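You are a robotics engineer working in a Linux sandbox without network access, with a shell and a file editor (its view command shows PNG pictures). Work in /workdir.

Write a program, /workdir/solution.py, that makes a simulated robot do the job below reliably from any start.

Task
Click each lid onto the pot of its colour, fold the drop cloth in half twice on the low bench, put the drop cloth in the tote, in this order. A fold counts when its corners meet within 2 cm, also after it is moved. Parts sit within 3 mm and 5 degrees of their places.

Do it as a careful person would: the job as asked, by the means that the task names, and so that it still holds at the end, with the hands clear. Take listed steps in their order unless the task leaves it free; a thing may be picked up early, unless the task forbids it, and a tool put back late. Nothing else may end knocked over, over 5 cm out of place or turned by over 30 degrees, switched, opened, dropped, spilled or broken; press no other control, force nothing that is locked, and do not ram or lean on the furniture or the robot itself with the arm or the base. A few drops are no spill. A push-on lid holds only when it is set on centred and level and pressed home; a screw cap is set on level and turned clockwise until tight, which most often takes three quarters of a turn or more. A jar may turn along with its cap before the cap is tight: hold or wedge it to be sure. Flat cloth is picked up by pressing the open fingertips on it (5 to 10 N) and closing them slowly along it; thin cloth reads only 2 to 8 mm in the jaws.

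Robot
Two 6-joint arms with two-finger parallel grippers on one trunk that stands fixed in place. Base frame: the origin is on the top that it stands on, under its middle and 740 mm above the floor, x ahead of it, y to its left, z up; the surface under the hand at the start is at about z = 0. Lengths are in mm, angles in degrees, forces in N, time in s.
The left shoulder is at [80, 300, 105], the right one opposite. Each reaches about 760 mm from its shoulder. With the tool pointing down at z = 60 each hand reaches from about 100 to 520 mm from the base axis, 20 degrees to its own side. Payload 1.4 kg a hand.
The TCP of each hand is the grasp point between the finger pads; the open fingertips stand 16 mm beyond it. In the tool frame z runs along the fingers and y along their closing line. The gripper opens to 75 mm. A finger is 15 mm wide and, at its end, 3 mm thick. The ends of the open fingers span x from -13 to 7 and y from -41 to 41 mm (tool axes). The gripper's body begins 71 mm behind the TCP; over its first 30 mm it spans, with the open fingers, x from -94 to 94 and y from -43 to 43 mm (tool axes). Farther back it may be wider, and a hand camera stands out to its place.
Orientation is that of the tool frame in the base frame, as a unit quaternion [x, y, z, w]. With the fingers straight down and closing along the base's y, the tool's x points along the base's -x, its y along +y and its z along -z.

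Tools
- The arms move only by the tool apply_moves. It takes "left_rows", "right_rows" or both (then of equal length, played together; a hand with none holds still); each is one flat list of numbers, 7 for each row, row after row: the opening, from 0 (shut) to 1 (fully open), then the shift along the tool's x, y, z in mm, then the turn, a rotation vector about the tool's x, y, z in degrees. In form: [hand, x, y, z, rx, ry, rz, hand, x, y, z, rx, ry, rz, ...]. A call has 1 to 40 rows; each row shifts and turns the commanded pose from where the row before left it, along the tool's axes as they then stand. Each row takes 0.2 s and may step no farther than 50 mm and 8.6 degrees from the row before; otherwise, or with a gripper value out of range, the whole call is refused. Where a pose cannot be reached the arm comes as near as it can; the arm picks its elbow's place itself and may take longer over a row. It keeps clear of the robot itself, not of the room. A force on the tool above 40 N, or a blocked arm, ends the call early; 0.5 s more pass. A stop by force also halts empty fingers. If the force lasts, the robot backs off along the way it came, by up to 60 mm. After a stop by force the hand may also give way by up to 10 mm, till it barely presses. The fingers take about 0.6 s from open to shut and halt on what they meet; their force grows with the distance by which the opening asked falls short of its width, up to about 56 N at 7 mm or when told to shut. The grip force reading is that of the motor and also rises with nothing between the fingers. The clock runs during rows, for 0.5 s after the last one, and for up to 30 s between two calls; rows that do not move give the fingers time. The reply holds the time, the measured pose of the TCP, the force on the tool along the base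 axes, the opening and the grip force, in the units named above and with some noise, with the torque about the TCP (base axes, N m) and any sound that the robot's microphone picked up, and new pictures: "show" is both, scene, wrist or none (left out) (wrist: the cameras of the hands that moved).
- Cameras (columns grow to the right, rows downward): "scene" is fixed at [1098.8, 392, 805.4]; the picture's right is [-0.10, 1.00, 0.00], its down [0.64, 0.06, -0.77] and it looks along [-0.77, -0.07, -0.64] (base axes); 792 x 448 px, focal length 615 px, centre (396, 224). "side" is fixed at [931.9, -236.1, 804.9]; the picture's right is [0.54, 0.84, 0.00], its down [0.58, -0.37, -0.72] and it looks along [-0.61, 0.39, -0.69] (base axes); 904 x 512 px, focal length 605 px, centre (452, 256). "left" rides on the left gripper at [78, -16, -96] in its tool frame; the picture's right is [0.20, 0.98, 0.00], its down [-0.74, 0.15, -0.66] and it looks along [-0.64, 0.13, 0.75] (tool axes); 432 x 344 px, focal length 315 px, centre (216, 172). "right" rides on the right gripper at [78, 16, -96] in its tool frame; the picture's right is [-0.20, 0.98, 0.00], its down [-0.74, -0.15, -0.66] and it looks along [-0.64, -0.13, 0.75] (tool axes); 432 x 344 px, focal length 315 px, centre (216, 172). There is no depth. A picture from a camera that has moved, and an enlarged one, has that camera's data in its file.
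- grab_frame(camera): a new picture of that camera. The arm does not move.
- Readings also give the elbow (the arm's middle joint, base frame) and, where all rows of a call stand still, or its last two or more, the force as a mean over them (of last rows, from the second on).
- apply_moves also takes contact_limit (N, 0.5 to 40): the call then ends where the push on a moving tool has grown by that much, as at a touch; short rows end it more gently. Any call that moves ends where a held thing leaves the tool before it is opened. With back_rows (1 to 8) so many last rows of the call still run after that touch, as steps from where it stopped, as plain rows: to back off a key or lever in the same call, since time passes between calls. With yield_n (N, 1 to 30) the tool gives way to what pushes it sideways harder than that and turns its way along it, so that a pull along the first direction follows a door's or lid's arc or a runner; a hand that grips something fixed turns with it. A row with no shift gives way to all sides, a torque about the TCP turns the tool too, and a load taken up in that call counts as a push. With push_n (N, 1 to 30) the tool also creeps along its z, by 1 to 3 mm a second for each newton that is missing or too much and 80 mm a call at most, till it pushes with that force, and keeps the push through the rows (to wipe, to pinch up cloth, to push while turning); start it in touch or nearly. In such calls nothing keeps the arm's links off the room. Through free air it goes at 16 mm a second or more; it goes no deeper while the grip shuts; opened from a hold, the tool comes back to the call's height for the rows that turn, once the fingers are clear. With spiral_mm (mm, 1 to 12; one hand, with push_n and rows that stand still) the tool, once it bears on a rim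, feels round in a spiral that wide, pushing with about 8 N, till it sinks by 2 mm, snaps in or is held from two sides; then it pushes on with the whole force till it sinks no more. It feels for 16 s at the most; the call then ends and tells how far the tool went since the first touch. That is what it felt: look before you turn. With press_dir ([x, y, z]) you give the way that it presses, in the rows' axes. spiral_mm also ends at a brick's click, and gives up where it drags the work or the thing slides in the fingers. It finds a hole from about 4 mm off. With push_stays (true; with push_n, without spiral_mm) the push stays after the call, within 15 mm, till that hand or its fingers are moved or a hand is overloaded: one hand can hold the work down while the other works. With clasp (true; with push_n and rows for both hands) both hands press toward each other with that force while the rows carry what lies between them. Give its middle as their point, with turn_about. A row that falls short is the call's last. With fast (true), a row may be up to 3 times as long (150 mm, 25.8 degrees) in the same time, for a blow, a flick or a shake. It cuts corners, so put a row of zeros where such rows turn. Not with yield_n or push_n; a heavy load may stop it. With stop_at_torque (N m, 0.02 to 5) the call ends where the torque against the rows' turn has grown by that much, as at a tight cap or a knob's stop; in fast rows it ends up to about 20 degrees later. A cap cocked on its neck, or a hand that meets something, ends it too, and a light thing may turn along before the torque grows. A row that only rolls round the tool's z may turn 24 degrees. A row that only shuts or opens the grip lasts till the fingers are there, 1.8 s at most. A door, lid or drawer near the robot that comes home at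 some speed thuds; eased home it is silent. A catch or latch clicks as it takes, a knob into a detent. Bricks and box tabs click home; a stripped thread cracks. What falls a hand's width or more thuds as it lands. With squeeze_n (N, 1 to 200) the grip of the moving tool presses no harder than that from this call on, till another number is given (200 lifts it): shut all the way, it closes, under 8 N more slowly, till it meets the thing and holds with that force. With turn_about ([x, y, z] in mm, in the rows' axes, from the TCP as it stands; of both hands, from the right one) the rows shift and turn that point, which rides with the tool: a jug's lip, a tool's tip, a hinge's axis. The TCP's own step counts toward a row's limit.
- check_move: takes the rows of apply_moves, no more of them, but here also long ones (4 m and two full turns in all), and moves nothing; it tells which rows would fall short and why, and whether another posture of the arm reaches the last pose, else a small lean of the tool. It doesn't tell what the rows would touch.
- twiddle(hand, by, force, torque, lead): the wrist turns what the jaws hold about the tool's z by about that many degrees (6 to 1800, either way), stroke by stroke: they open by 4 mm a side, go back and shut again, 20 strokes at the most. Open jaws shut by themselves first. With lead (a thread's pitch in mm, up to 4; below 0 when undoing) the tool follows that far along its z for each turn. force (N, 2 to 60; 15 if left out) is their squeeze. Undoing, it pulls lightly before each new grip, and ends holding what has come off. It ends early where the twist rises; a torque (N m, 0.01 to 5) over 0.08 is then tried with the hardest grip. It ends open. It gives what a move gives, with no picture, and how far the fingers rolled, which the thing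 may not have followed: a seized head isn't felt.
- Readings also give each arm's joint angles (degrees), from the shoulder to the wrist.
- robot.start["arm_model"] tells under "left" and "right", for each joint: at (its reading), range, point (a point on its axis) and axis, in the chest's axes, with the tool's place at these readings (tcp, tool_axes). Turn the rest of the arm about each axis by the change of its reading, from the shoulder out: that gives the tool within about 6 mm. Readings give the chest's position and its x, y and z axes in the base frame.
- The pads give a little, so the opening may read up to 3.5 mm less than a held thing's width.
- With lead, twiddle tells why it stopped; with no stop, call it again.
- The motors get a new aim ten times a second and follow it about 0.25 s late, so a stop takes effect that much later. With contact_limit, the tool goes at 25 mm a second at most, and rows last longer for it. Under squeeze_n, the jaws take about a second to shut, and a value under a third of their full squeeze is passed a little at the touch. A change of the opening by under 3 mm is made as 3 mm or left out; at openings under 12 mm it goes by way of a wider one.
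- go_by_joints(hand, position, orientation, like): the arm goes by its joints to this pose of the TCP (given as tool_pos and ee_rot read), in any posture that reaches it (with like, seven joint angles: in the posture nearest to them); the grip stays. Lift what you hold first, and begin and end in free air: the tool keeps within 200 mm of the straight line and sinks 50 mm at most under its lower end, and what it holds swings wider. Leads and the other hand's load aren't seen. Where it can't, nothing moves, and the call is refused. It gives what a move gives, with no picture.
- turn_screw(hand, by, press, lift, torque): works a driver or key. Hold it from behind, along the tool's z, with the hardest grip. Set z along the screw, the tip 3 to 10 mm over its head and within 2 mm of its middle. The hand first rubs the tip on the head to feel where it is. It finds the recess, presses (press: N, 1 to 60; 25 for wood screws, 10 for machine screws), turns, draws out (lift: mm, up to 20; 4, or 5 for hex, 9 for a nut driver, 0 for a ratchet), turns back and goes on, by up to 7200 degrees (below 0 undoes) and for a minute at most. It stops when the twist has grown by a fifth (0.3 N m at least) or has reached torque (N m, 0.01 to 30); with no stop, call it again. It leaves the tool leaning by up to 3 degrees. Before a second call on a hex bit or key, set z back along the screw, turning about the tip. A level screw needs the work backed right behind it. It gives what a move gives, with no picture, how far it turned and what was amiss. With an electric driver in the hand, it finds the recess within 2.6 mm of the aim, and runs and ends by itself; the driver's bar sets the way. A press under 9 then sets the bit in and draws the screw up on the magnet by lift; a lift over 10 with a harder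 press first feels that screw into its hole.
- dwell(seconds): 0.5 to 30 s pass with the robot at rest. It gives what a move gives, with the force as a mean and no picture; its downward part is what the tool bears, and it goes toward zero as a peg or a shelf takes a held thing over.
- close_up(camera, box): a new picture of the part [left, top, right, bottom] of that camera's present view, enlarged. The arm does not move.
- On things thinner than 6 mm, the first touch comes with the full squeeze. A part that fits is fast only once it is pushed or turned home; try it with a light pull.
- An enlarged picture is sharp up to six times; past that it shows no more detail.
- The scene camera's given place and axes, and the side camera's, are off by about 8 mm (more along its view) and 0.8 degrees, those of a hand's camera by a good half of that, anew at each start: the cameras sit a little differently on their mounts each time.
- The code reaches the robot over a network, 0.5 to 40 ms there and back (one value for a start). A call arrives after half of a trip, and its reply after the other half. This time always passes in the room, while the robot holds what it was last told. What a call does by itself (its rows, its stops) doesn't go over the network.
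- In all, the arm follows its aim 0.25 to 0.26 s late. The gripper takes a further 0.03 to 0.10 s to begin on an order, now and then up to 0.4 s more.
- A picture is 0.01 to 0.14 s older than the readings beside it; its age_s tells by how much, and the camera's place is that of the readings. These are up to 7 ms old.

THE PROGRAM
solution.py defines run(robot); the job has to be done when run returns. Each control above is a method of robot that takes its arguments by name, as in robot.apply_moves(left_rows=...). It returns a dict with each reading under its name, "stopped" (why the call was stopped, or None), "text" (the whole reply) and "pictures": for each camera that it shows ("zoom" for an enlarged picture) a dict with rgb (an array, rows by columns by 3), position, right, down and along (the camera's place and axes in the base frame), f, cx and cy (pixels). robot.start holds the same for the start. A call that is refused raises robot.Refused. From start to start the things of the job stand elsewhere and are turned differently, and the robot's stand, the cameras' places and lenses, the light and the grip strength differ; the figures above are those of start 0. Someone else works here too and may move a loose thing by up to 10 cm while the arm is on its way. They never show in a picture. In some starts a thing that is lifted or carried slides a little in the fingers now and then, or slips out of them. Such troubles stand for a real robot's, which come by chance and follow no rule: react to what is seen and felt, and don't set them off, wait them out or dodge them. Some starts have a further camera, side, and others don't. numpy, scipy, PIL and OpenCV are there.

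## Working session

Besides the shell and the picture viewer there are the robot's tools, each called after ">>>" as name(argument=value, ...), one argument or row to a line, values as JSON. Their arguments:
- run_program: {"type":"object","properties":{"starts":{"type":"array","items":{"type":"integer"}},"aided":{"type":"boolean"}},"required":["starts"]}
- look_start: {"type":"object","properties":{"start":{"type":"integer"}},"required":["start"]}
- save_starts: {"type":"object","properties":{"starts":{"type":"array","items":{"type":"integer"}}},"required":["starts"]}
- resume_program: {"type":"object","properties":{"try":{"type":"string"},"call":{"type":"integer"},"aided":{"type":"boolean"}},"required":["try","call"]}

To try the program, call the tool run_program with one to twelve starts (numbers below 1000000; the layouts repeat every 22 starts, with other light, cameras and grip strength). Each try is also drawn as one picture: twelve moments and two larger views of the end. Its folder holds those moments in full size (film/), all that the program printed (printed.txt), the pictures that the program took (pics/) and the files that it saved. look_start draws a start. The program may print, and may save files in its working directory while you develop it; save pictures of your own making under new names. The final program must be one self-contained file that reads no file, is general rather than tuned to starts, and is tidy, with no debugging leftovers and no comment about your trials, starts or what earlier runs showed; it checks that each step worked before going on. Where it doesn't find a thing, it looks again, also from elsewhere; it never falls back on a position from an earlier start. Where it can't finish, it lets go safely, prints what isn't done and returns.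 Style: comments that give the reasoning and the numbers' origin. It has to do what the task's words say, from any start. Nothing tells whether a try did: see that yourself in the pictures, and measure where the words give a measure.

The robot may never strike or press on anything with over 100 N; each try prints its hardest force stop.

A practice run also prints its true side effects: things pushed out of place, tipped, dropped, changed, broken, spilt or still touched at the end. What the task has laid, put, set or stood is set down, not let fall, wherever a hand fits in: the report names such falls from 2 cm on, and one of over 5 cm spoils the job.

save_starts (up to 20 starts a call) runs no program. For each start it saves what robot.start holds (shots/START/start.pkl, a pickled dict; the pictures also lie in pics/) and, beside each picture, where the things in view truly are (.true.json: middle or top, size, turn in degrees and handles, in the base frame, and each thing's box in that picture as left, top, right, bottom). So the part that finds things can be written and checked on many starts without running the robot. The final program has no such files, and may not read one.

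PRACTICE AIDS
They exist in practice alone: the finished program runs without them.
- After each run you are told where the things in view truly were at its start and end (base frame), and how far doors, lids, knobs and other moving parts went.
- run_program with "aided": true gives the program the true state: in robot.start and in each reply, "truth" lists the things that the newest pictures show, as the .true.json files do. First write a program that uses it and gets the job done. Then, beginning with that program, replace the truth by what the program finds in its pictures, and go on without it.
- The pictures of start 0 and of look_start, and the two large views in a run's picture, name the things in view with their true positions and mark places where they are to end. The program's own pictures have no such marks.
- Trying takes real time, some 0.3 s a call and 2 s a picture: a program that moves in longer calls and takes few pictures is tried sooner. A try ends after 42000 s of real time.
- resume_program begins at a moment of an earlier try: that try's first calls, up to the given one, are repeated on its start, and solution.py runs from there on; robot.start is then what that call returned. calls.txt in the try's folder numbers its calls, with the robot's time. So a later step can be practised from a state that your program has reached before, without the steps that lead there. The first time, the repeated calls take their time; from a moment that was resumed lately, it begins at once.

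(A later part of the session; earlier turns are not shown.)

>>> run_program(
  starts=[0,9,15,21,6,8,20,14,1,3,16,17],
  aided=true,
)

```text
start 0: the program crashed; ended at 2 s after 1 calls; force stops 0; side effects: none; picture: runs/101_start0/film.png
truly, at the start (base frame, mm): pot lid middle [405.0, -89.0, 19.0], turned 90.0 degrees; pot lid middle [483.0, -112.0, 19.0], turned 87.0 degrees; pot lid middle [245.0, -89.0, 19.0], turned 90.0 degrees; pot lid middle [325.0, -89.0, 19.0], turned 90.0 degrees; drop cloth middle [383.0, 276.0, 29.0], its own corners [[292.0, 377.0, 1.0], [366.0, 292.0, 1.0], [316.0, 182.0, 6.0], [492.0, 251.0, 2.0]], 16% lying open; low bench top [200.0, 330.0, 0.0], turned 90.0 degrees; tote top [348.0, 734.0, 4.0], turned 92.0 degrees; paint pot board middle [365.0, -35.0, 9.0], turned 90.0 degrees; paint pot strip middle [365.0, 1.0, 33.0], turned 90.0 degrees
truly, at the end (base frame, mm): pot lid middle [405.0, -89.0, 19.0], turned 90.0 degrees; pot lid middle [483.0, -112.0, 19.0], turned 87.0 degrees; pot lid middle [245.0, -89.0, 19.0], turned 90.0 degrees; pot lid middle [325.0, -89.0, 19.0], turned 90.0 degrees; drop cloth middle [383.0, 276.0, 29.0], its own corners [[292.0, 377.0, 1.0], [366.0, 292.0, 1.0], [316.0, 182.0, 6.0], [492.0, 251.0, 2.0]], 16% lying open; low bench top [200.0, 330.0, 0.0], turned 90.0 degrees; tote top [348.0, 734.0, 4.0], turned 92.0 degrees; paint pot board middle [365.0, -35.0, 9.0], turned 90.0 degrees; paint pot strip middle [365.0, 1.0, 33.0], turned 90.0 degrees
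Traceback (most recent call last):
  File "solution.py", line 3376, in run
    main(robot if type(robot).__name__ == 'Replay' else Recorder(robot))
    ~~~~^^^^^^^^^^^^^^^^^^^^^^^^^^^^^^^^^^^^^^^^^^^^^^^^^^^^^^^^^^^^^^^^
  File "solution.py", line 3495, in main
    m.survey()
    ~~~~~~~~^^
  File "solution.py", line 1339, in survey
    self.park(np.c_[x, y, 0 * x])
    ~~~~~~~~~^^^^^^^^^^^^^^^^^^^^
  File "solution.py", line 1199, in park
    if path is not None and self.follow({arm: path}, 260):
                            ~~~~~~~~~~~^^^^^^^^^^^^^^^^^^
  File "solution.py", line 495, in follow
    return self.send({arm: self.aims_for(arm, np.stack([np.interp(marks, cost, j) for j in path.T], 1))
           ~~~~~~~~~^^^^^^^^^^^^^^^^^^^^^^^^^^^^^^^^^^^^^^^^^^^^^^^^^^^^^^^^^^^^^^^^^^^^^^^^^^^^^^^^^^^
  File "solution.py", line 445, in send
    self.take(self.robot.apply_moves(**options, **{
    ~~~~~~~~~^^^^^^^^^^^^^^^^^^^^^^^^^^^^^^^^^^^^^^
  File "solution.py", line 3488, in take
    _take(s,r)
    ~~~~~^^^^^
  File "solution.py", line 3358, in take
    _take(self, reply)
    ~~~~~^^^^^^^^^^^^^
  File "solution.py", line 3358, in take
    _take(self, reply)
    ~~~~~^^^^^^^^^^^^^
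  File "solution.py", line 3358, in take
    _take(self, reply)
    ~~~~~^^^^^^^^^^^^^
RecursionError: maximum recursion depth exceeded

start 9: the program crashed; ended at 2 s after 1 calls; force stops 0; side effects: none; picture: runs/101_start9/film.png
truly, at the start (base frame, mm): pot lid middle [405.0, -89.0, 19.0], turned 90.0 degrees; pot lid middle [485.0, -89.0, 19.0], turned 90.0 degrees; pot lid middle [245.0, -89.0, 19.0], turned 90.0 degrees; pot lid middle [325.0, -89.0, 19.0], turned 90.0 degrees; drop cloth middle [347.0, 281.0, 31.0], its own corners [[258.0, 375.0, 1.0], [332.0, 285.0, 1.0], [293.0, 169.0, 6.0], [442.0, 280.0, 37.0]], 15% lying open; low bench top [200.0, 330.0, 0.0], turned 90.0 degrees; tote top [365.0, 694.0, 4.0], turned 95.0 degrees; paint pot board middle [365.0, -35.0, 9.0], turned 90.0 degrees; paint pot strip middle [365.0, 1.0, 33.0], turned 90.0 degrees; tote middle [365.0, 694.0, 30.0], turned 95.0 degrees
truly, at the end (base frame, mm): pot lid middle [405.0, -89.0, 19.0], turned 90.0 degrees; pot lid middle [485.0, -89.0, 19.0], turned 90.0 degrees; pot lid middle [245.0, -89.0, 19.0], turned 90.0 degrees; pot lid middle [325.0, -89.0, 19.0], turned 90.0 degrees; drop cloth middle [347.0, 281.0, 31.0], its own corners [[258.0, 375.0, 1.0], [332.0, 285.0, 1.0], [293.0, 169.0, 6.0], [442.0, 280.0, 37.0]], 15% lying open; low bench top [200.0, 330.0, 0.0], turned 90.0 degrees; tote top [365.0, 694.0, 4.0], turned 95.0 degrees; paint pot board middle [365.0, -35.0, 9.0], turned 90.0 degrees; paint pot strip middle [365.0, 1.0, 33.0], turned 90.0 degrees; tote middle [365.0, 694.0, 30.0], turned 95.0 degrees
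Traceback (most recent call last):
  File "solution.py", line 3376, in run
    main(robot if type(robot).__name__ == 'Replay' else Recorder(robot))
    ~~~~^^^^^^^^^^^^^^^^^^^^^^^^^^^^^^^^^^^^^^^^^^^^^^^^^^^^^^^^^^^^^^^^
  File "solution.py", line 3495, in main
    m.survey()
    ~~~~~~~~^^
  File "solution.py", line 1339, in survey
    self.park(np.c_[x, y, 0 * x])
    ~~~~~~~~~^^^^^^^^^^^^^^^^^^^^
  File "solution.py", line 1199, in park
    if path is not None and self.follow({arm: path}, 260):
                            ~~~~~~~~~~~^^^^^^^^^^^^^^^^^^
  File "solution.py", line 495, in follow
    return self.send({arm: self.aims_for(arm, np.stack([np.interp(marks, cost, j) for j in path.T], 1))
           ~~~~~~~~~^^^^^^^^^^^^^^^^^^^^^^^^^^^^^^^^^^^^^^^^^^^^^^^^^^^^^^^^^^^^^^^^^^^^^^^^^^^^^^^^^^^
  File "solution.py", line 445, in send
    self.take(self.robot.apply_moves(**options, **{
    ~~~~~~~~~^^^^^^^^^^^^^^^^^^^^^^^^^^^^^^^^^^^^^^
  File "solution.py", line 3488, in take
    _take(s,r)
    ~~~~~^^^^^
  File "solution.py", line 3358, in take
    _take(self, reply)
    ~~~~~^^^^^^^^^^^^^
  File "solution.py", line 3358, in take
    _take(self, reply)
    ~~~~~^^^^^^^^^^^^^
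  File "solution.py", line 3358, in take
    _take(self, reply)
    ~~~~~^^^^^^^^^^^^^
RecursionError: maximum recursion depth exceeded

start 15: the program crashed; ended at 2 s after 1 calls; force stops 0; side effects: none; picture: runs/101_start15/film.png
truly, at the start (base frame, mm): pot lid middle [405.0, -89.0, 19.0], turned 90.0 degrees; pot lid middle [485.0, -89.0, 19.0], turned 90.0 degrees; pot lid middle [227.0, -71.0, 19.0], turned 104.0 degrees; pot lid middle [307.0, -112.0, 19.0], turned -93.0 degrees; drop cloth middle [413.0, 250.0, 28.0], its own corners [[326.0, 339.0, 1.0], [392.0, 256.0, 1.0], [340.0, 167.0, 1.0], [493.0, 242.0, 14.0]], 15% lying open; low bench top [200.0, 330.0, 0.0], turned 90.0 degrees; tote top [416.0, 680.0, 4.0], turned 79.0 degrees; paint pot board middle [365.0, -35.0, 9.0], turned 90.0 degrees; paint pot strip middle [365.0, 1.0, 33.0], turned 90.0 degrees; tote middle [416.0, 680.0, 30.0], turned 79.0 degrees
truly, at the end (base frame, mm): pot lid middle [405.0, -89.0, 19.0], turned 90.0 degrees; pot lid middle [485.0, -89.0, 19.0], turned 90.0 degrees; pot lid middle [227.0, -71.0, 19.0], turned 104.0 degrees; pot lid middle [307.0, -112.0, 19.0], turned -93.0 degrees; drop cloth middle [413.0, 250.0, 28.0], its own corners [[326.0, 339.0, 1.0], [392.0, 256.0, 1.0], [340.0, 167.0, 1.0], [493.0, 242.0, 14.0]], 15% lying open; low bench top [200.0, 330.0, 0.0], turned 90.0 degrees; tote top [416.0, 680.0, 4.0], turned 79.0 degrees; paint pot board middle [365.0, -35.0, 9.0], turned 90.0 degrees; paint pot strip middle [365.0, 1.0, 33.0], turned 90.0 degrees
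Traceback (most recent call last):
  File "solution.py", line 3376, in run
    main(robot if type(robot).__name__ == 'Replay' else Recorder(robot))
    ~~~~^^^^^^^^^^^^^^^^^^^^^^^^^^^^^^^^^^^^^^^^^^^^^^^^^^^^^^^^^^^^^^^^
  File "solution.py", line 3495, in main
    m.survey()
    ~~~~~~~~^^
  File "solution.py", line 1339, in survey
    self.park(np.c_[x, y, 0 * x])
    ~~~~~~~~~^^^^^^^^^^^^^^^^^^^^
  File "solution.py", line 1199, in park
    if path is not None and self.follow({arm: path}, 260):
                            ~~~~~~~~~~~^^^^^^^^^^^^^^^^^^
  File "solution.py", line 495, in follow
    return self.send({arm: self.aims_for(arm, np.stack([np.interp(marks, cost, j) for j in path.T], 1))
           ~~~~~~~~~^^^^^^^^^^^^^^^^^^^^^^^^^^^^^^^^^^^^^^^^^^^^^^^^^^^^^^^^^^^^^^^^^^^^^^^^^^^^^^^^^^^
  File "solution.py", line 445, in send
    self.take(self.robot.apply_moves(**options, **{
    ~~~~~~~~~^^^^^^^^^^^^^^^^^^^^^^^^^^^^^^^^^^^^^^
  File "solution.py", line 3488, in take
    _take(s,r)
    ~~~~~^^^^^
  File "solution.py", line 3358, in take
    _take(self, reply)
    ~~~~~^^^^^^^^^^^^^
  File "solution.py", line 3358, in take
    _take(self, reply)
    ~~~~~^^^^^^^^^^^^^
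  File "solution.py", line 3358, in take
    _take(self, reply)
    ~~~~~^^^^^^^^^^^^^
RecursionError: maximum recursion depth exceeded

start 21: the program crashed; ended at 4 s after 1 calls; force stops 0; side effects: none; picture: runs/101_start21/film.png
truly, at the start (base frame, mm): pot lid middle [401.0, -106.0, 19.0], turned 87.0 degrees; pot lid middle [485.0, -89.0, 19.0], turned 90.0 degrees; pot lid middle [227.0, -117.0, 16.0], turned 175.0 degrees; pot lid middle [326.0, -111.0, 19.0], turned 165.0 degrees; drop cloth middle [410.0, 323.0, 29.0], its own corners [[339.0, 427.0, 1.0], [394.0, 326.0, 1.0], [334.0, 236.0, 14.0], [493.0, 317.0, 1.0]], 14% lying open; low bench top [200.0, 330.0, 0.0], turned 90.0 degrees; tote top [347.0, 678.0, 4.0], turned 86.0 degrees; paint pot board middle [365.0, -35.0, 9.0], turned 90.0 degrees; paint pot strip middle [365.0, 1.0, 33.0], turned 90.0 degrees; tote middle [347.0, 678.0, 30.0], turned 86.0 degrees
truly, at the end (base frame, mm): pot lid middle [401.0, -106.0, 19.0], turned 87.0 degrees; pot lid middle [485.0, -89.0, 19.0], turned 90.0 degrees; pot lid middle [227.0, -117.0, 16.0], turned 175.0 degrees; pot lid middle [326.0, -111.0, 19.0], turned 165.0 degrees; drop cloth middle [410.0, 323.0, 29.0], its own corners [[339.0, 427.0, 1.0], [394.0, 326.0, 1.0], [334.0, 236.0, 14.0], [493.0, 317.0, 1.0]], 14% lying open; low bench top [200.0, 330.0, 0.0], turned 90.0 degrees; tote top [347.0, 678.0, 4.0], turned 86.0 degrees; paint pot board middle [365.0, -35.0, 9.0], turned 90.0 degrees; paint pot strip middle [365.0, 1.0, 33.0], turned 90.0 degrees; filler spreader middle [-331.0, 857.0, 169.0], turned -85.0 degrees; paint brush middle [-452.0, 532.0, 167.0], turned -10.0 degrees; tote middle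 [347.0, 678.0, 30.0], turned 86.0 degrees
Traceback (most recent call last):
  File "solution.py", line 3376, in run
    main(robot if type(robot).__name__ == 'Replay' else Recorder(robot))
    ~~~~^^^^^^^^^^^^^^^^^^^^^^^^^^^^^^^^^^^^^^^^^^^^^^^^^^^^^^^^^^^^^^^^
  File "solution.py", line 3495, in main
    m.survey()
    ~~~~~~~~^^
  File "solution.py", line 1339, in survey
    self.park(np.c_[x, y, 0 * x])
    ~~~~~~~~~^^^^^^^^^^^^^^^^^^^^
  File "solution.py", line 1199, in park
    if path is not None and self.follow({arm: path}, 260):
                            ~~~~~~~~~~~^^^^^^^^^^^^^^^^^^
  File "solution.py", line 495, in follow
    return self.send({arm: self.aims_for(arm, np.stack([np.interp(marks, cost, j) for j in path.T], 1))
           ~~~~~~~~~^^^^^^^^^^^^^^^^^^^^^^^^^^^^^^^^^^^^^^^^^^^^^^^^^^^^^^^^^^^^^^^^^^^^^^^^^^^^^^^^^^^
  File "solution.py", line 445, in send
    self.take(self.robot.apply_moves(**options, **{
    ~~~~~~~~~^^^^^^^^^^^^^^^^^^^^^^^^^^^^^^^^^^^^^^
  File "solution.py", line 3488, in take
    _take(s,r)
    ~~~~~^^^^^
  File "solution.py", line 3358, in take
    _take(self, reply)
    ~~~~~^^^^^^^^^^^^^
  File "solution.py", line 3358, in take
    _take(self, reply)
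    ~~~~~^^^^^^^^^^^^^
  File "solution.py", line 3358, in take
    _take(self, reply)
    ~~~~~^^^^^^^^^^^^^
RecursionError: maximum recursion depth exceeded

start 6: the program crashed; ended at 2 s after 1 calls; force stops 0; side effects: none; picture: runs/101_start6/film.png
truly, at the start (base frame, mm): pot lid middle [505.0, -539.0, 19.0], turned 90.0 degrees; pot lid middle [585.0, -539.0, 19.0], turned 90.0 degrees; pot lid middle [345.0, -539.0, 19.0], turned 90.0 degrees; pot lid middle [425.0, -539.0, 19.0], turned 90.0 degrees; drop cloth middle [420.0, -156.0, 30.0], its own corners [[355.0, -50.0, 1.0], [401.0, -169.0, 1.0], [360.0, -283.0, 15.0], [526.0, -175.0, 61.0]], 15% lying open; low bench top [300.0, -120.0, 0.0], turned 90.0 degrees; tote top [498.0, 195.0, 4.0], turned 97.0 degrees; tote middle [498.0, 195.0, 30.0], turned 97.0 degrees; paint pot board middle [465.0, -485.0, 9.0], turned 90.0 degrees; paint pot strip middle [465.0, -449.0, 33.0], turned 90.0 degrees
truly, at the end (base frame, mm): pot lid middle [505.0, -539.0, 19.0], turned 90.0 degrees; pot lid middle [585.0, -539.0, 19.0], turned 90.0 degrees; pot lid middle [345.0, -539.0, 19.0], turned 90.0 degrees; pot lid middle [425.0, -539.0, 19.0], turned 90.0 degrees; drop cloth middle [420.0, -156.0, 30.0], its own corners [[355.0, -50.0, 1.0], [401.0, -169.0, 1.0], [360.0, -283.0, 15.0], [526.0, -175.0, 61.0]], 15% lying open; low bench top [300.0, -120.0, 0.0], turned 90.0 degrees; tote top [498.0, 195.0, 4.0], turned 97.0 degrees; paint pot board middle [465.0, -485.0, 9.0], turned 90.0 degrees; paint pot strip middle [465.0, -449.0, 33.0], turned 90.0 degrees; tote middle [498.0, 195.0, 30.0], turned 97.0 degrees
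Traceback (most recent call last):
  File "solution.py", line 3376, in run
    main(robot if type(robot).__name__ == 'Replay' else Recorder(robot))
    ~~~~^^^^^^^^^^^^^^^^^^^^^^^^^^^^^^^^^^^^^^^^^^^^^^^^^^^^^^^^^^^^^^^^
  File "solution.py", line 3495, in main
    m.survey()
    ~~~~~~~~^^
  File "solution.py", line 1339, in survey
    self.park(np.c_[x, y, 0 * x])
    ~~~~~~~~~^^^^^^^^^^^^^^^^^^^^
  File "solution.py", line 1199, in park
    if path is not None and self.follow({arm: path}, 260):
                            ~~~~~~~~~~~^^^^^^^^^^^^^^^^^^
  File "solution.py", line 495, in follow
    return self.send({arm: self.aims_for(arm, np.stack([np.interp(marks, cost, j) for j in path.T], 1))
           ~~~~~~~~~^^^^^^^^^^^^^^^^^^^^^^^^^^^^^^^^^^^^^^^^^^^^^^^^^^^^^^^^^^^^^^^^^^^^^^^^^^^^^^^^^^^
  File "solution.py", line 445, in send
    self.take(self.robot.apply_moves(**options, **{
    ~~~~~~~~~^^^^^^^^^^^^^^^^^^^^^^^^^^^^^^^^^^^^^^
  File "solution.py", line 3488, in take
    _take(s,r)
    ~~~~~^^^^^
  File "solution.py", line 3358, in take
    _take(self, reply)
    ~~~~~^^^^^^^^^^^^^
  File "solution.py", line 3358, in take
    _take(self, reply)
    ~~~~~^^^^^^^^^^^^^
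  File "solution.py", line 3358, in take
    _take(self, reply)
    ~~~~~^^^^^^^^^^^^^
RecursionError: maximum recursion depth exceeded

start 8: the program crashed; ended at 1 s after 1 calls; force stops 0; side effects: none; picture: runs/101_start8/film.png
truly, at the start (base frame, mm): pot lid middle [505.0, -539.0, 19.0], turned 90.0 degrees; pot lid middle [602.0, -572.0, 15.0], turned 88.0 degrees; pot lid middle [319.0, -562.0, 15.0], turned 156.0 degrees; pot lid middle [430.0, -554.0, 19.0], turned 142.0 degrees; drop cloth middle [401.0, -165.0, 30.0], its own corners [[333.0, -51.0, 1.0], [374.0, -166.0, 1.0], [329.0, -241.0, 1.0], [474.0, -176.0, 1.0]], 15% lying open; low bench top [300.0, -120.0, 0.0], turned 90.0 degrees; tote top [492.0, 191.0, 4.0], turned 97.0 degrees; tote middle [492.0, 191.0, 30.0], turned 97.0 degrees; paint pot board middle [465.0, -485.0, 9.0], turned 90.0 degrees; paint pot strip middle [465.0, -449.0, 33.0], turned 90.0 degrees
truly, at the end (base frame, mm): pot lid middle [505.0, -539.0, 19.0], turned 90.0 degrees; pot lid middle [602.0, -572.0, 15.0], turned 88.0 degrees; pot lid middle [319.0, -562.0, 15.0], turned 156.0 degrees; pot lid middle [430.0, -554.0, 19.0], turned 142.0 degrees; drop cloth middle [401.0, -165.0, 30.0], its own corners [[333.0, -51.0, 1.0], [374.0, -166.0, 1.0], [329.0, -241.0, 1.0], [474.0, -176.0, 1.0]], 15% lying open; low bench top [300.0, -120.0, 0.0], turned 90.0 degrees; tote top [492.0, 191.0, 4.0], turned 97.0 degrees; tote middle [492.0, 191.0, 30.0], turned 97.0 degrees; paint pot board middle [465.0, -485.0, 9.0], turned 90.0 degrees; paint pot strip middle [465.0, -449.0, 33.0], turned 90.0 degrees
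Traceback (most recent call last):
  File "solution.py", line 3376, in run
    main(robot if type(robot).__name__ == 'Replay' else Recorder(robot))
    ~~~~^^^^^^^^^^^^^^^^^^^^^^^^^^^^^^^^^^^^^^^^^^^^^^^^^^^^^^^^^^^^^^^^
  File "solution.py", line 3495, in main
    m.survey()
    ~~~~~~~~^^
  File "solution.py", line 1339, in survey
    self.park(np.c_[x, y, 0 * x])
    ~~~~~~~~~^^^^^^^^^^^^^^^^^^^^
  File "solution.py", line 1199, in park
    if path is not None and self.follow({arm: path}, 260):
                            ~~~~~~~~~~~^^^^^^^^^^^^^^^^^^
  File "solution.py", line 495, in follow
    return self.send({arm: self.aims_for(arm, np.stack([np.interp(marks, cost, j) for j in path.T], 1))
           ~~~~~~~~~^^^^^^^^^^^^^^^^^^^^^^^^^^^^^^^^^^^^^^^^^^^^^^^^^^^^^^^^^^^^^^^^^^^^^^^^^^^^^^^^^^^
  File "solution.py", line 445, in send
    self.take(self.robot.apply_moves(**options, **{
    ~~~~~~~~~^^^^^^^^^^^^^^^^^^^^^^^^^^^^^^^^^^^^^^
  File "solution.py", line 3488, in take
    _take(s,r)
    ~~~~~^^^^^
  File "solution.py", line 3358, in take
    _take(self, reply)
    ~~~~~^^^^^^^^^^^^^
  File "solution.py", line 3358, in take
    _take(self, reply)
    ~~~~~^^^^^^^^^^^^^
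  File "solution.py", line 3358, in take
    _take(self, reply)
    ~~~~~^^^^^^^^^^^^^
RecursionError: maximum recursion depth exceeded

start 20: the program crashed; ended at 2 s after 1 calls; force stops 0; side effects: none; picture: runs/101_start20/film.png
truly, at the start (base frame, mm): pot lid middle [505.0, -539.0, 19.0], turned 90.0 degrees; pot lid middle [620.0, -567.0, 14.0], turned -164.0 degrees; pot lid middle [345.0, -539.0, 19.0], turned 90.0 degrees; pot lid middle [420.0, -553.0, 19.0], turned 64.0 degrees; drop cloth middle [386.0, -160.0, 27.0], its own corners [[322.0, -55.0, 3.0], [375.0, -134.0, 1.0], [307.0, -241.0, 1.0], [491.0, -177.0, 2.0]], 15% lying open; tote top [460.0, 272.0, 4.0], turned 88.0 degrees; tote middle [460.0, 272.0, 30.0], turned 88.0 degrees; paint pot board middle [465.0, -485.0, 9.0], turned 90.0 degrees; paint pot strip middle [465.0, -449.0, 33.0], turned 90.0 degrees; inlay leaflet middle [384.0, 355.0, -232.0], turned 90.0 degrees
truly, at the end (base frame, mm): pot lid middle [505.0, -539.0, 19.0], turned 90.0 degrees; pot lid middle [620.0, -567.0, 14.0], turned -164.0 degrees; pot lid middle [345.0, -539.0, 19.0], turned 90.0 degrees; pot lid middle [420.0, -553.0, 19.0], turned 64.0 degrees; drop cloth middle [386.0, -160.0, 27.0], its own corners [[322.0, -55.0, 3.0], [375.0, -134.0, 1.0], [307.0, -241.0, 1.0], [491.0, -177.0, 2.0]], 15% lying open; tote top [460.0, 272.0, 4.0], turned 88.0 degrees; tote middle [460.0, 272.0, 30.0], turned 88.0 degrees; paint pot board middle [465.0, -485.0, 9.0], turned 90.0 degrees; paint pot strip middle [465.0, -449.0, 33.0], turned 90.0 degrees
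Traceback (most recent call last):
  File "solution.py", line 3376, in run
    main(robot if type(robot).__name__ == 'Replay' else Recorder(robot))
    ~~~~^^^^^^^^^^^^^^^^^^^^^^^^^^^^^^^^^^^^^^^^^^^^^^^^^^^^^^^^^^^^^^^^
  File "solution.py", line 3495, in main
    m.survey()
    ~~~~~~~~^^
  File "solution.py", line 1339, in survey
    self.park(np.c_[x, y, 0 * x])
    ~~~~~~~~~^^^^^^^^^^^^^^^^^^^^
  File "solution.py", line 1199, in park
    if path is not None and self.follow({arm: path}, 260):
                            ~~~~~~~~~~~^^^^^^^^^^^^^^^^^^
  File "solution.py", line 495, in follow
    return self.send({arm: self.aims_for(arm, np.stack([np.interp(marks, cost, j) for j in path.T], 1))
           ~~~~~~~~~^^^^^^^^^^^^^^^^^^^^^^^^^^^^^^^^^^^^^^^^^^^^^^^^^^^^^^^^^^^^^^^^^^^^^^^^^^^^^^^^^^^
  File "solution.py", line 445, in send
    self.take(self.robot.apply_moves(**options, **{
    ~~~~~~~~~^^^^^^^^^^^^^^^^^^^^^^^^^^^^^^^^^^^^^^
  File "solution.py", line 3488, in take
    _take(s,r)
    ~~~~~^^^^^
  File "solution.py", line 3358, in take
    _take(self, reply)
    ~~~~~^^^^^^^^^^^^^
  File "solution.py", line 3358, in take
    _take(self, reply)
    ~~~~~^^^^^^^^^^^^^
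  File "solution.py", line 3358, in take
    _take(self, reply)
    ~~~~~^^^^^^^^^^^^^
RecursionError: maximum recursion depth exceeded

start 14: the program crashed; ended at 2 s after 1 calls; force stops 0; side effects: none; picture: runs/101_start14/film.png
truly, at the start (base frame, mm): pot lid middle [505.0, -539.0, 19.0], turned 90.0 degrees; pot lid middle [606.0, -557.0, 17.0], turned -102.0 degrees; pot lid middle [336.0, -526.0, 19.0], turned 15.0 degrees; pot lid middle [433.0, -523.0, 19.0], turned -173.0 degrees; drop cloth middle [376.0, -151.0, 23.0], its own corners [[318.0, -49.0, 7.0], [354.0, -150.0, 1.0], [272.0, -235.0, 1.0], [443.0, -167.0, 43.0]], 15% lying open; low bench top [300.0, -120.0, 0.0], turned 90.0 degrees; tote top [470.0, 280.0, 4.0], turned 91.0 degrees; tote middle [470.0, 280.0, 30.0], turned 91.0 degrees; paint pot board middle [465.0, -485.0, 9.0], turned 90.0 degrees; paint pot strip middle [465.0, -449.0, 33.0], turned 90.0 degrees
truly, at the end (base frame, mm): pot lid middle [505.0, -539.0, 19.0], turned 90.0 degrees; pot lid middle [606.0, -557.0, 17.0], turned -102.0 degrees; pot lid middle [336.0, -526.0, 19.0], turned 15.0 degrees; pot lid middle [433.0, -523.0, 19.0], turned -173.0 degrees; drop cloth middle [376.0, -151.0, 23.0], its own corners [[318.0, -49.0, 7.0], [354.0, -150.0, 1.0], [272.0, -235.0, 1.0], [443.0, -167.0, 43.0]], 15% lying open; low bench top [300.0, -120.0, 0.0], turned 90.0 degrees; tote top [470.0, 280.0, 4.0], turned 91.0 degrees; tote middle [470.0, 280.0, 30.0], turned 91.0 degrees; paint pot board middle [465.0, -485.0, 9.0], turned 90.0 degrees; paint pot strip middle [465.0, -449.0, 33.0], turned 90.0 degrees
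Traceback (most recent call last):
  File "solution.py", line 3376, in run
    main(robot if type(robot).__name__ == 'Replay' else Recorder(robot))
    ~~~~^^^^^^^^^^^^^^^^^^^^^^^^^^^^^^^^^^^^^^^^^^^^^^^^^^^^^^^^^^^^^^^^
  File "solution.py", line 3495, in main
    m.survey()
    ~~~~~~~~^^
  File "solution.py", line 1339, in survey
    self.park(np.c_[x, y, 0 * x])
    ~~~~~~~~~^^^^^^^^^^^^^^^^^^^^
  File "solution.py", line 1199, in park
    if path is not None and self.follow({arm: path}, 260):
                            ~~~~~~~~~~~^^^^^^^^^^^^^^^^^^
  File "solution.py", line 495, in follow
    return self.send({arm: self.aims_for(arm, np.stack([np.interp(marks, cost, j) for j in path.T], 1))
           ~~~~~~~~~^^^^^^^^^^^^^^^^^^^^^^^^^^^^^^^^^^^^^^^^^^^^^^^^^^^^^^^^^^^^^^^^^^^^^^^^^^^^^^^^^^^
  File "solution.py", line 445, in send
    self.take(self.robot.apply_moves(**options, **{
    ~~~~~~~~~^^^^^^^^^^^^^^^^^^^^^^^^^^^^^^^^^^^^^^
  File "solution.py", line 3488, in take
    _take(s,r)
    ~~~~~^^^^^
  File "solution.py", line 3358, in take
    _take(self, reply)
    ~~~~~^^^^^^^^^^^^^
  File "solution.py", line 3358, in take
    _take(self, reply)
    ~~~~~^^^^^^^^^^^^^
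  File "solution.py", line 3358, in take
    _take(self, reply)
    ~~~~~^^^^^^^^^^^^^
RecursionError: maximum recursion depth exceeded

start 1: the program crashed; ended at 2 s after 1 calls; force stops 0; side effects: none; picture: runs/101_start1/film.png
truly, at the start (base frame, mm): pot lid middle [505.0, -539.0, 19.0], turned 90.0 degrees; pot lid middle [585.0, -539.0, 19.0], turned 90.0 degrees; pot lid middle [345.0, -539.0, 19.0], turned 90.0 degrees; pot lid middle [425.0, -539.0, 19.0], turned 90.0 degrees; drop cloth middle [443.0, -222.0, 27.0], its own corners [[358.0, -126.0, 1.0], [416.0, -224.0, 1.0], [367.0, -324.0, 6.0], [522.0, -225.0, 1.0]], 15% lying open; low bench top [300.0, -120.0, 0.0], turned 90.0 degrees; tote top [486.0, 257.0, 4.0], turned 76.0 degrees; tote middle [486.0, 257.0, 30.0], turned 76.0 degrees; paint pot board middle [465.0, -485.0, 9.0], turned 90.0 degrees; paint pot strip middle [465.0, -449.0, 33.0], turned 90.0 degrees
truly, at the end (base frame, mm): pot lid middle [505.0, -539.0, 19.0], turned 90.0 degrees; pot lid middle [585.0, -539.0, 19.0], turned 90.0 degrees; pot lid middle [345.0, -539.0, 19.0], turned 90.0 degrees; pot lid middle [425.0, -539.0, 19.0], turned 90.0 degrees; drop cloth middle [443.0, -222.0, 27.0], its own corners [[358.0, -126.0, 1.0], [416.0, -224.0, 1.0], [367.0, -324.0, 6.0], [522.0, -225.0, 1.0]], 15% lying open; low bench top [300.0, -120.0, 0.0], turned 90.0 degrees; tote top [486.0, 257.0, 4.0], turned 76.0 degrees; paint pot board middle [465.0, -485.0, 9.0], turned 90.0 degrees; paint pot strip middle [465.0, -449.0, 33.0], turned 90.0 degrees; tote middle [486.0, 257.0, 30.0], turned 76.0 degrees
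Traceback (most recent call last):
  File "solution.py", line 3376, in run
    main(robot if type(robot).__name__ == 'Replay' else Recorder(robot))
    ~~~~^^^^^^^^^^^^^^^^^^^^^^^^^^^^^^^^^^^^^^^^^^^^^^^^^^^^^^^^^^^^^^^^
  File "solution.py", line 3495, in main
    m.survey()
    ~~~~~~~~^^
  File "solution.py", line 1339, in survey
    self.park(np.c_[x, y, 0 * x])
    ~~~~~~~~~^^^^^^^^^^^^^^^^^^^^
  File "solution.py", line 1199, in park
    if path is not None and self.follow({arm: path}, 260):
                            ~~~~~~~~~~~^^^^^^^^^^^^^^^^^^
  File "solution.py", line 495, in follow
    return self.send({arm: self.aims_for(arm, np.stack([np.interp(marks, cost, j) for j in path.T], 1))
           ~~~~~~~~~^^^^^^^^^^^^^^^^^^^^^^^^^^^^^^^^^^^^^^^^^^^^^^^^^^^^^^^^^^^^^^^^^^^^^^^^^^^^^^^^^^^
  File "solution.py", line 445, in send
    self.take(self.robot.apply_moves(**options, **{
    ~~~~~~~~~^^^^^^^^^^^^^^^^^^^^^^^^^^^^^^^^^^^^^^
  File "solution.py", line 3488, in take
    _take(s,r)
    ~~~~~^^^^^
  File "solution.py", line 3358, in take
    _take(self, reply)
    ~~~~~^^^^^^^^^^^^^
  File "solution.py", line 3358, in take
    _take(self, reply)
    ~~~~~^^^^^^^^^^^^^
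  File "solution.py", line 3358, in take
    _take(self, reply)
    ~~~~~^^^^^^^^^^^^^
RecursionError: maximum recursion depth exceeded

start 3: the program crashed; ended at 2 s after 1 calls; force stops 0; side effects: none; picture: runs/101_start3/film.png
truly, at the start (base frame, mm): pot lid middle [405.0, -189.0, 19.0], turned 90.0 degrees; pot lid middle [518.0, -195.0, 19.0], turned 2.0 degrees; pot lid middle [245.0, -189.0, 19.0], turned 90.0 degrees; pot lid middle [325.0, -189.0, 19.0], turned 90.0 degrees; drop cloth middle [356.0, 240.0, 28.0], its own corners [[283.0, 351.0, 3.0], [321.0, 251.0, 1.0], [266.0, 138.0, 6.0], [431.0, 228.0, 33.0]], 15% lying open; low bench top [200.0, 230.0, 0.0], turned 90.0 degrees; tote top [373.0, 594.0, 4.0], turned 106.0 degrees; paint pot board middle [365.0, -135.0, 9.0], turned 90.0 degrees; paint pot strip middle [365.0, -99.0, 33.0], turned 90.0 degrees; tote middle [373.0, 594.0, 30.0], turned 106.0 degrees
truly, at the end (base frame, mm): pot lid middle [405.0, -189.0, 19.0], turned 90.0 degrees; pot lid middle [518.0, -195.0, 19.0], turned 2.0 degrees; pot lid middle [245.0, -189.0, 19.0], turned 90.0 degrees; pot lid middle [325.0, -189.0, 19.0], turned 90.0 degrees; drop cloth middle [356.0, 240.0, 28.0], its own corners [[283.0, 351.0, 3.0], [321.0, 251.0, 1.0], [266.0, 138.0, 6.0], [431.0, 228.0, 33.0]], 15% lying open; low bench top [200.0, 230.0, 0.0], turned 90.0 degrees; tote top [373.0, 594.0, 4.0], turned 106.0 degrees; paint pot board middle [365.0, -135.0, 9.0], turned 90.0 degrees; tote middle [373.0, 594.0, 30.0], turned 106.0 degrees; paint pot strip middle [365.0, -99.0, 33.0], turned 90.0 degrees
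Traceback (most recent call last):
  File "solution.py", line 3376, in run
    main(robot if type(robot).__name__ == 'Replay' else Recorder(robot))
    ~~~~^^^^^^^^^^^^^^^^^^^^^^^^^^^^^^^^^^^^^^^^^^^^^^^^^^^^^^^^^^^^^^^^
  File "solution.py", line 3495, in main
    m.survey()
    ~~~~~~~~^^
  File "solution.py", line 1339, in survey
    self.park(np.c_[x, y, 0 * x])
    ~~~~~~~~~^^^^^^^^^^^^^^^^^^^^
  File "solution.py", line 1199, in park
    if path is not None and self.follow({arm: path}, 260):
                            ~~~~~~~~~~~^^^^^^^^^^^^^^^^^^
  File "solution.py", line 495, in follow
    return self.send({arm: self.aims_for(arm, np.stack([np.interp(marks, cost, j) for j in path.T], 1))
           ~~~~~~~~~^^^^^^^^^^^^^^^^^^^^^^^^^^^^^^^^^^^^^^^^^^^^^^^^^^^^^^^^^^^^^^^^^^^^^^^^^^^^^^^^^^^
  File "solution.py", line 445, in send
    self.take(self.robot.apply_moves(**options, **{
    ~~~~~~~~~^^^^^^^^^^^^^^^^^^^^^^^^^^^^^^^^^^^^^^
  File "solution.py", line 3488, in take
    _take(s,r)
    ~~~~~^^^^^
  File "solution.py", line 3358, in take
    _take(self, reply)
    ~~~~~^^^^^^^^^^^^^
  File "solution.py", line 3358, in take
    _take(self, reply)
    ~~~~~^^^^^^^^^^^^^
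  File "solution.py", line 3358, in take
    _take(self, reply)
    ~~~~~^^^^^^^^^^^^^
RecursionError: maximum recursion depth exceeded

start 16: the program crashed; ended at 4 s after 1 calls; force stops 0; side effects: none; picture: runs/101_start16/film.png
truly, at the start (base frame, mm): pot lid middle [473.0, -245.0, 19.0], turned -21.0 degrees; pot lid middle [564.0, -244.0, 19.0], turned -88.0 degrees; pot lid middle [266.0, -260.0, 15.0], turned 57.0 degrees; pot lid middle [367.0, -249.0, 19.0], turned -25.0 degrees; drop cloth middle [376.0, 156.0, 28.0], its own corners [[317.0, 274.0, 1.0], [364.0, 186.0, 1.0], [295.0, 29.0, 1.0], [497.0, 91.0, 18.0]], 18% lying open; low bench top [250.0, 180.0, 0.0], turned 90.0 degrees; tote top [407.0, 605.0, 4.0], turned 104.0 degrees; paint pot board middle [415.0, -185.0, 9.0], turned 90.0 degrees; paint pot strip middle [415.0, -149.0, 33.0], turned 90.0 degrees; tote middle [407.0, 605.0, 30.0], turned 104.0 degrees
truly, at the end (base frame, mm): pot lid middle [473.0, -245.0, 19.0], turned -21.0 degrees; pot lid middle [564.0, -244.0, 19.0], turned -88.0 degrees; pot lid middle [266.0, -260.0, 15.0], turned 57.0 degrees; pot lid middle [367.0, -249.0, 19.0], turned -25.0 degrees; drop cloth middle [376.0, 156.0, 28.0], its own corners [[317.0, 274.0, 1.0], [364.0, 186.0, 1.0], [295.0, 29.0, 1.0], [497.0, 91.0, 18.0]], 18% lying open; low bench top [250.0, 180.0, 0.0], turned 90.0 degrees; tote top [407.0, 605.0, 4.0], turned 104.0 degrees; paint pot board middle [415.0, -185.0, 9.0], turned 90.0 degrees; paint pot strip middle [415.0, -149.0, 33.0], turned 90.0 degrees; filler spreader middle [-281.0, 707.0, 169.0], turned -85.0 degrees; mud pan middle [-450.0, 700.0, 190.0], turned -90.0 degrees; paint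 brush middle [-402.0, 382.0, 167.0], turned -10.0 degrees
Traceback (most recent call last):
  File "solution.py", line 3376, in run
    main(robot if type(robot).__name__ == 'Replay' else Recorder(robot))
    ~~~~^^^^^^^^^^^^^^^^^^^^^^^^^^^^^^^^^^^^^^^^^^^^^^^^^^^^^^^^^^^^^^^^
  File "solution.py", line 3495, in main
    m.survey()
    ~~~~~~~~^^
  File "solution.py", line 1339, in survey
    self.park(np.c_[x, y, 0 * x])
    ~~~~~~~~~^^^^^^^^^^^^^^^^^^^^
  File "solution.py", line 1199, in park
    if path is not None and self.follow({arm: path}, 260):
                            ~~~~~~~~~~~^^^^^^^^^^^^^^^^^^
  File "solution.py", line 495, in follow
    return self.send({arm: self.aims_for(arm, np.stack([np.interp(marks, cost, j) for j in path.T], 1))
           ~~~~~~~~~^^^^^^^^^^^^^^^^^^^^^^^^^^^^^^^^^^^^^^^^^^^^^^^^^^^^^^^^^^^^^^^^^^^^^^^^^^^^^^^^^^^
  File "solution.py", line 445, in send
    self.take(self.robot.apply_moves(**options, **{
    ~~~~~~~~~^^^^^^^^^^^^^^^^^^^^^^^^^^^^^^^^^^^^^^
  File "solution.py", line 3488, in take
    _take(s,r)
    ~~~~~^^^^^
  File "solution.py", line 3358, in take
    _take(self, reply)
    ~~~~~^^^^^^^^^^^^^
  File "solution.py", line 3358, in take
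    _take(self, reply)
    ~~~~~^^^^^^^^^^^^^
  File "solution.py", line 3358, in take
    _take(self, reply)
    ~~~~~^^^^^^^^^^^^^
RecursionError: maximum recursion depth exceeded

start 17: the program crashed; ended at 4 s after 1 calls; force stops 0; side effects: none; picture: runs/101_start17/film.png
truly, at the start (base frame, mm): pot lid middle [428.0, -139.0, 19.0], turned -176.0 degrees; pot lid middle [510.0, -170.0, 14.0], turned -101.0 degrees; pot lid middle [245.0, -139.0, 19.0], turned 90.0 degrees; pot lid middle [325.0, -139.0, 19.0], turned 90.0 degrees; drop cloth middle [365.0, 275.0, 27.0], its own corners [[297.0, 402.0, 3.0], [343.0, 276.0, 1.0], [294.0, 160.0, 2.0], [469.0, 260.0, 1.0]], 16% lying open; low bench top [200.0, 280.0, 0.0], turned 90.0 degrees; tote top [380.0, 607.0, 4.0], turned 80.0 degrees; paint pot board middle [365.0, -85.0, 9.0], turned 90.0 degrees; paint pot strip middle [365.0, -49.0, 33.0], turned 90.0 degrees; tote middle [380.0, 607.0, 30.0], turned 80.0 degrees
truly, at the end (base frame, mm): pot lid middle [428.0, -139.0, 19.0], turned -176.0 degrees; pot lid middle [510.0, -170.0, 14.0], turned -101.0 degrees; pot lid middle [245.0, -139.0, 19.0], turned 90.0 degrees; pot lid middle [325.0, -139.0, 19.0], turned 90.0 degrees; drop cloth middle [365.0, 275.0, 27.0], its own corners [[297.0, 402.0, 3.0], [343.0, 276.0, 1.0], [294.0, 160.0, 2.0], [469.0, 260.0, 1.0]], 16% lying open; low bench top [200.0, 280.0, 0.0], turned 90.0 degrees; tote top [380.0, 607.0, 4.0], turned 80.0 degrees; paint pot board middle [365.0, -85.0, 9.0], turned 90.0 degrees; paint pot strip middle [365.0, -49.0, 33.0], turned 90.0 degrees; filler spreader middle [-331.0, 807.0, 169.0], turned -85.0 degrees; tote middle [380.0,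 607.0, 30.0], turned 80.0 degrees
Traceback (most recent call last):
  File "solution.py", line 3376, in run
    main(robot if type(robot).__name__ == 'Replay' else Recorder(robot))
    ~~~~^^^^^^^^^^^^^^^^^^^^^^^^^^^^^^^^^^^^^^^^^^^^^^^^^^^^^^^^^^^^^^^^
  File "solution.py", line 3495, in main
    m.survey()
    ~~~~~~~~^^
  File "solution.py", line 1339, in survey
    self.park(np.c_[x, y, 0 * x])
    ~~~~~~~~~^^^^^^^^^^^^^^^^^^^^
  File "solution.py", line 1199, in park
    if path is not None and self.follow({arm: path}, 260):
                            ~~~~~~~~~~~^^^^^^^^^^^^^^^^^^
  File "solution.py", line 495, in follow
    return self.send({arm: self.aims_for(arm, np.stack([np.interp(marks, cost, j) for j in path.T], 1))
           ~~~~~~~~~^^^^^^^^^^^^^^^^^^^^^^^^^^^^^^^^^^^^^^^^^^^^^^^^^^^^^^^^^^^^^^^^^^^^^^^^^^^^^^^^^^^
  File "solution.py", line 445, in send
    self.take(self.robot.apply_moves(**options, **{
    ~~~~~~~~~^^^^^^^^^^^^^^^^^^^^^^^^^^^^^^^^^^^^^^
  File "solution.py", line 3488, in take
    _take(s,r)
    ~~~~~^^^^^
  File "solution.py", line 3358, in take
    _take(self, reply)
    ~~~~~^^^^^^^^^^^^^
  File "solution.py", line 3358, in take
    _take(self, reply)
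    ~~~~~^^^^^^^^^^^^^
  File "solution.py", line 3358, in take
    _take(self, reply)
    ~~~~~^^^^^^^^^^^^^
RecursionError: maximum recursion depth exceeded
```

```bash
cd /workdir; cat stat.sh; cat build.py | head -120; wc -l src/*
```

```text
# dev build that never gives an attempt up, goes on folding anew, and stops hard at a clock limit
cd /workdir; (cat exp/lab_two.py; sed 's/^def run(robot)/def run0(robot)/' src/z_run.py; cat <<F
LIMIT=${1:-1900};PATIENCE=9999;LIDS=${2:-1}
class Over(BaseException): pass
_take=Mover.take
def take(s,r):
    _take(s,r)
    if r['clock']>LIMIT: raise Over
Mover.take=take
Folder.begin_anew=lambda s,why:note('WOULD',why)
def main(robot):
    m=Stower(robot)
    try:
        m.survey()
        if LIDS: print(m.fit_lids())
        save(m,'lids')
        while m.reply['clock']<LIMIT-450: note('RESULT',put_cloth_away(m))
    except Over: print('limit')
F
) | sh mk.sh
import sys,glob,re
src=''.join(open(f).read() for f in sorted(glob.glob('/workdir/src/[a-y]_*.py')))
open('/workdir/dev/lib.py','w').write(src+'\ndef note(*a): print(*a)\ndef keep(*a): pass\ndef see(*a): pass\ndef save(*a,**k): pass\n')
if len(sys.argv)>1:
    open('/workdir/solution.py','w').write(src+'\n\n'+open('/workdir/dev/devtools.py').read()+'\n\n'+open(sys.argv[1]).read())
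else:
    src+=open(glob.glob('/workdir/src/z_*.py')[0]).read()
    open('/workdir/solution.py','w').write(re.sub(r'(?m)^ *(note|keep|see|save)\(.*\n','',src))
   330 src/a_core.py
   276 src/b_motion.py
   381 src/c_sight.py
   398 src/d_survey.py
   273 src/e_lids.py
   241 src/f_hands.py
   239 src/g_chart.py
   547 src/h_spread.py
   499 src/i_fold.py
   167 src/j_stow.py
    39 src/z_run.py
  3390 total
```

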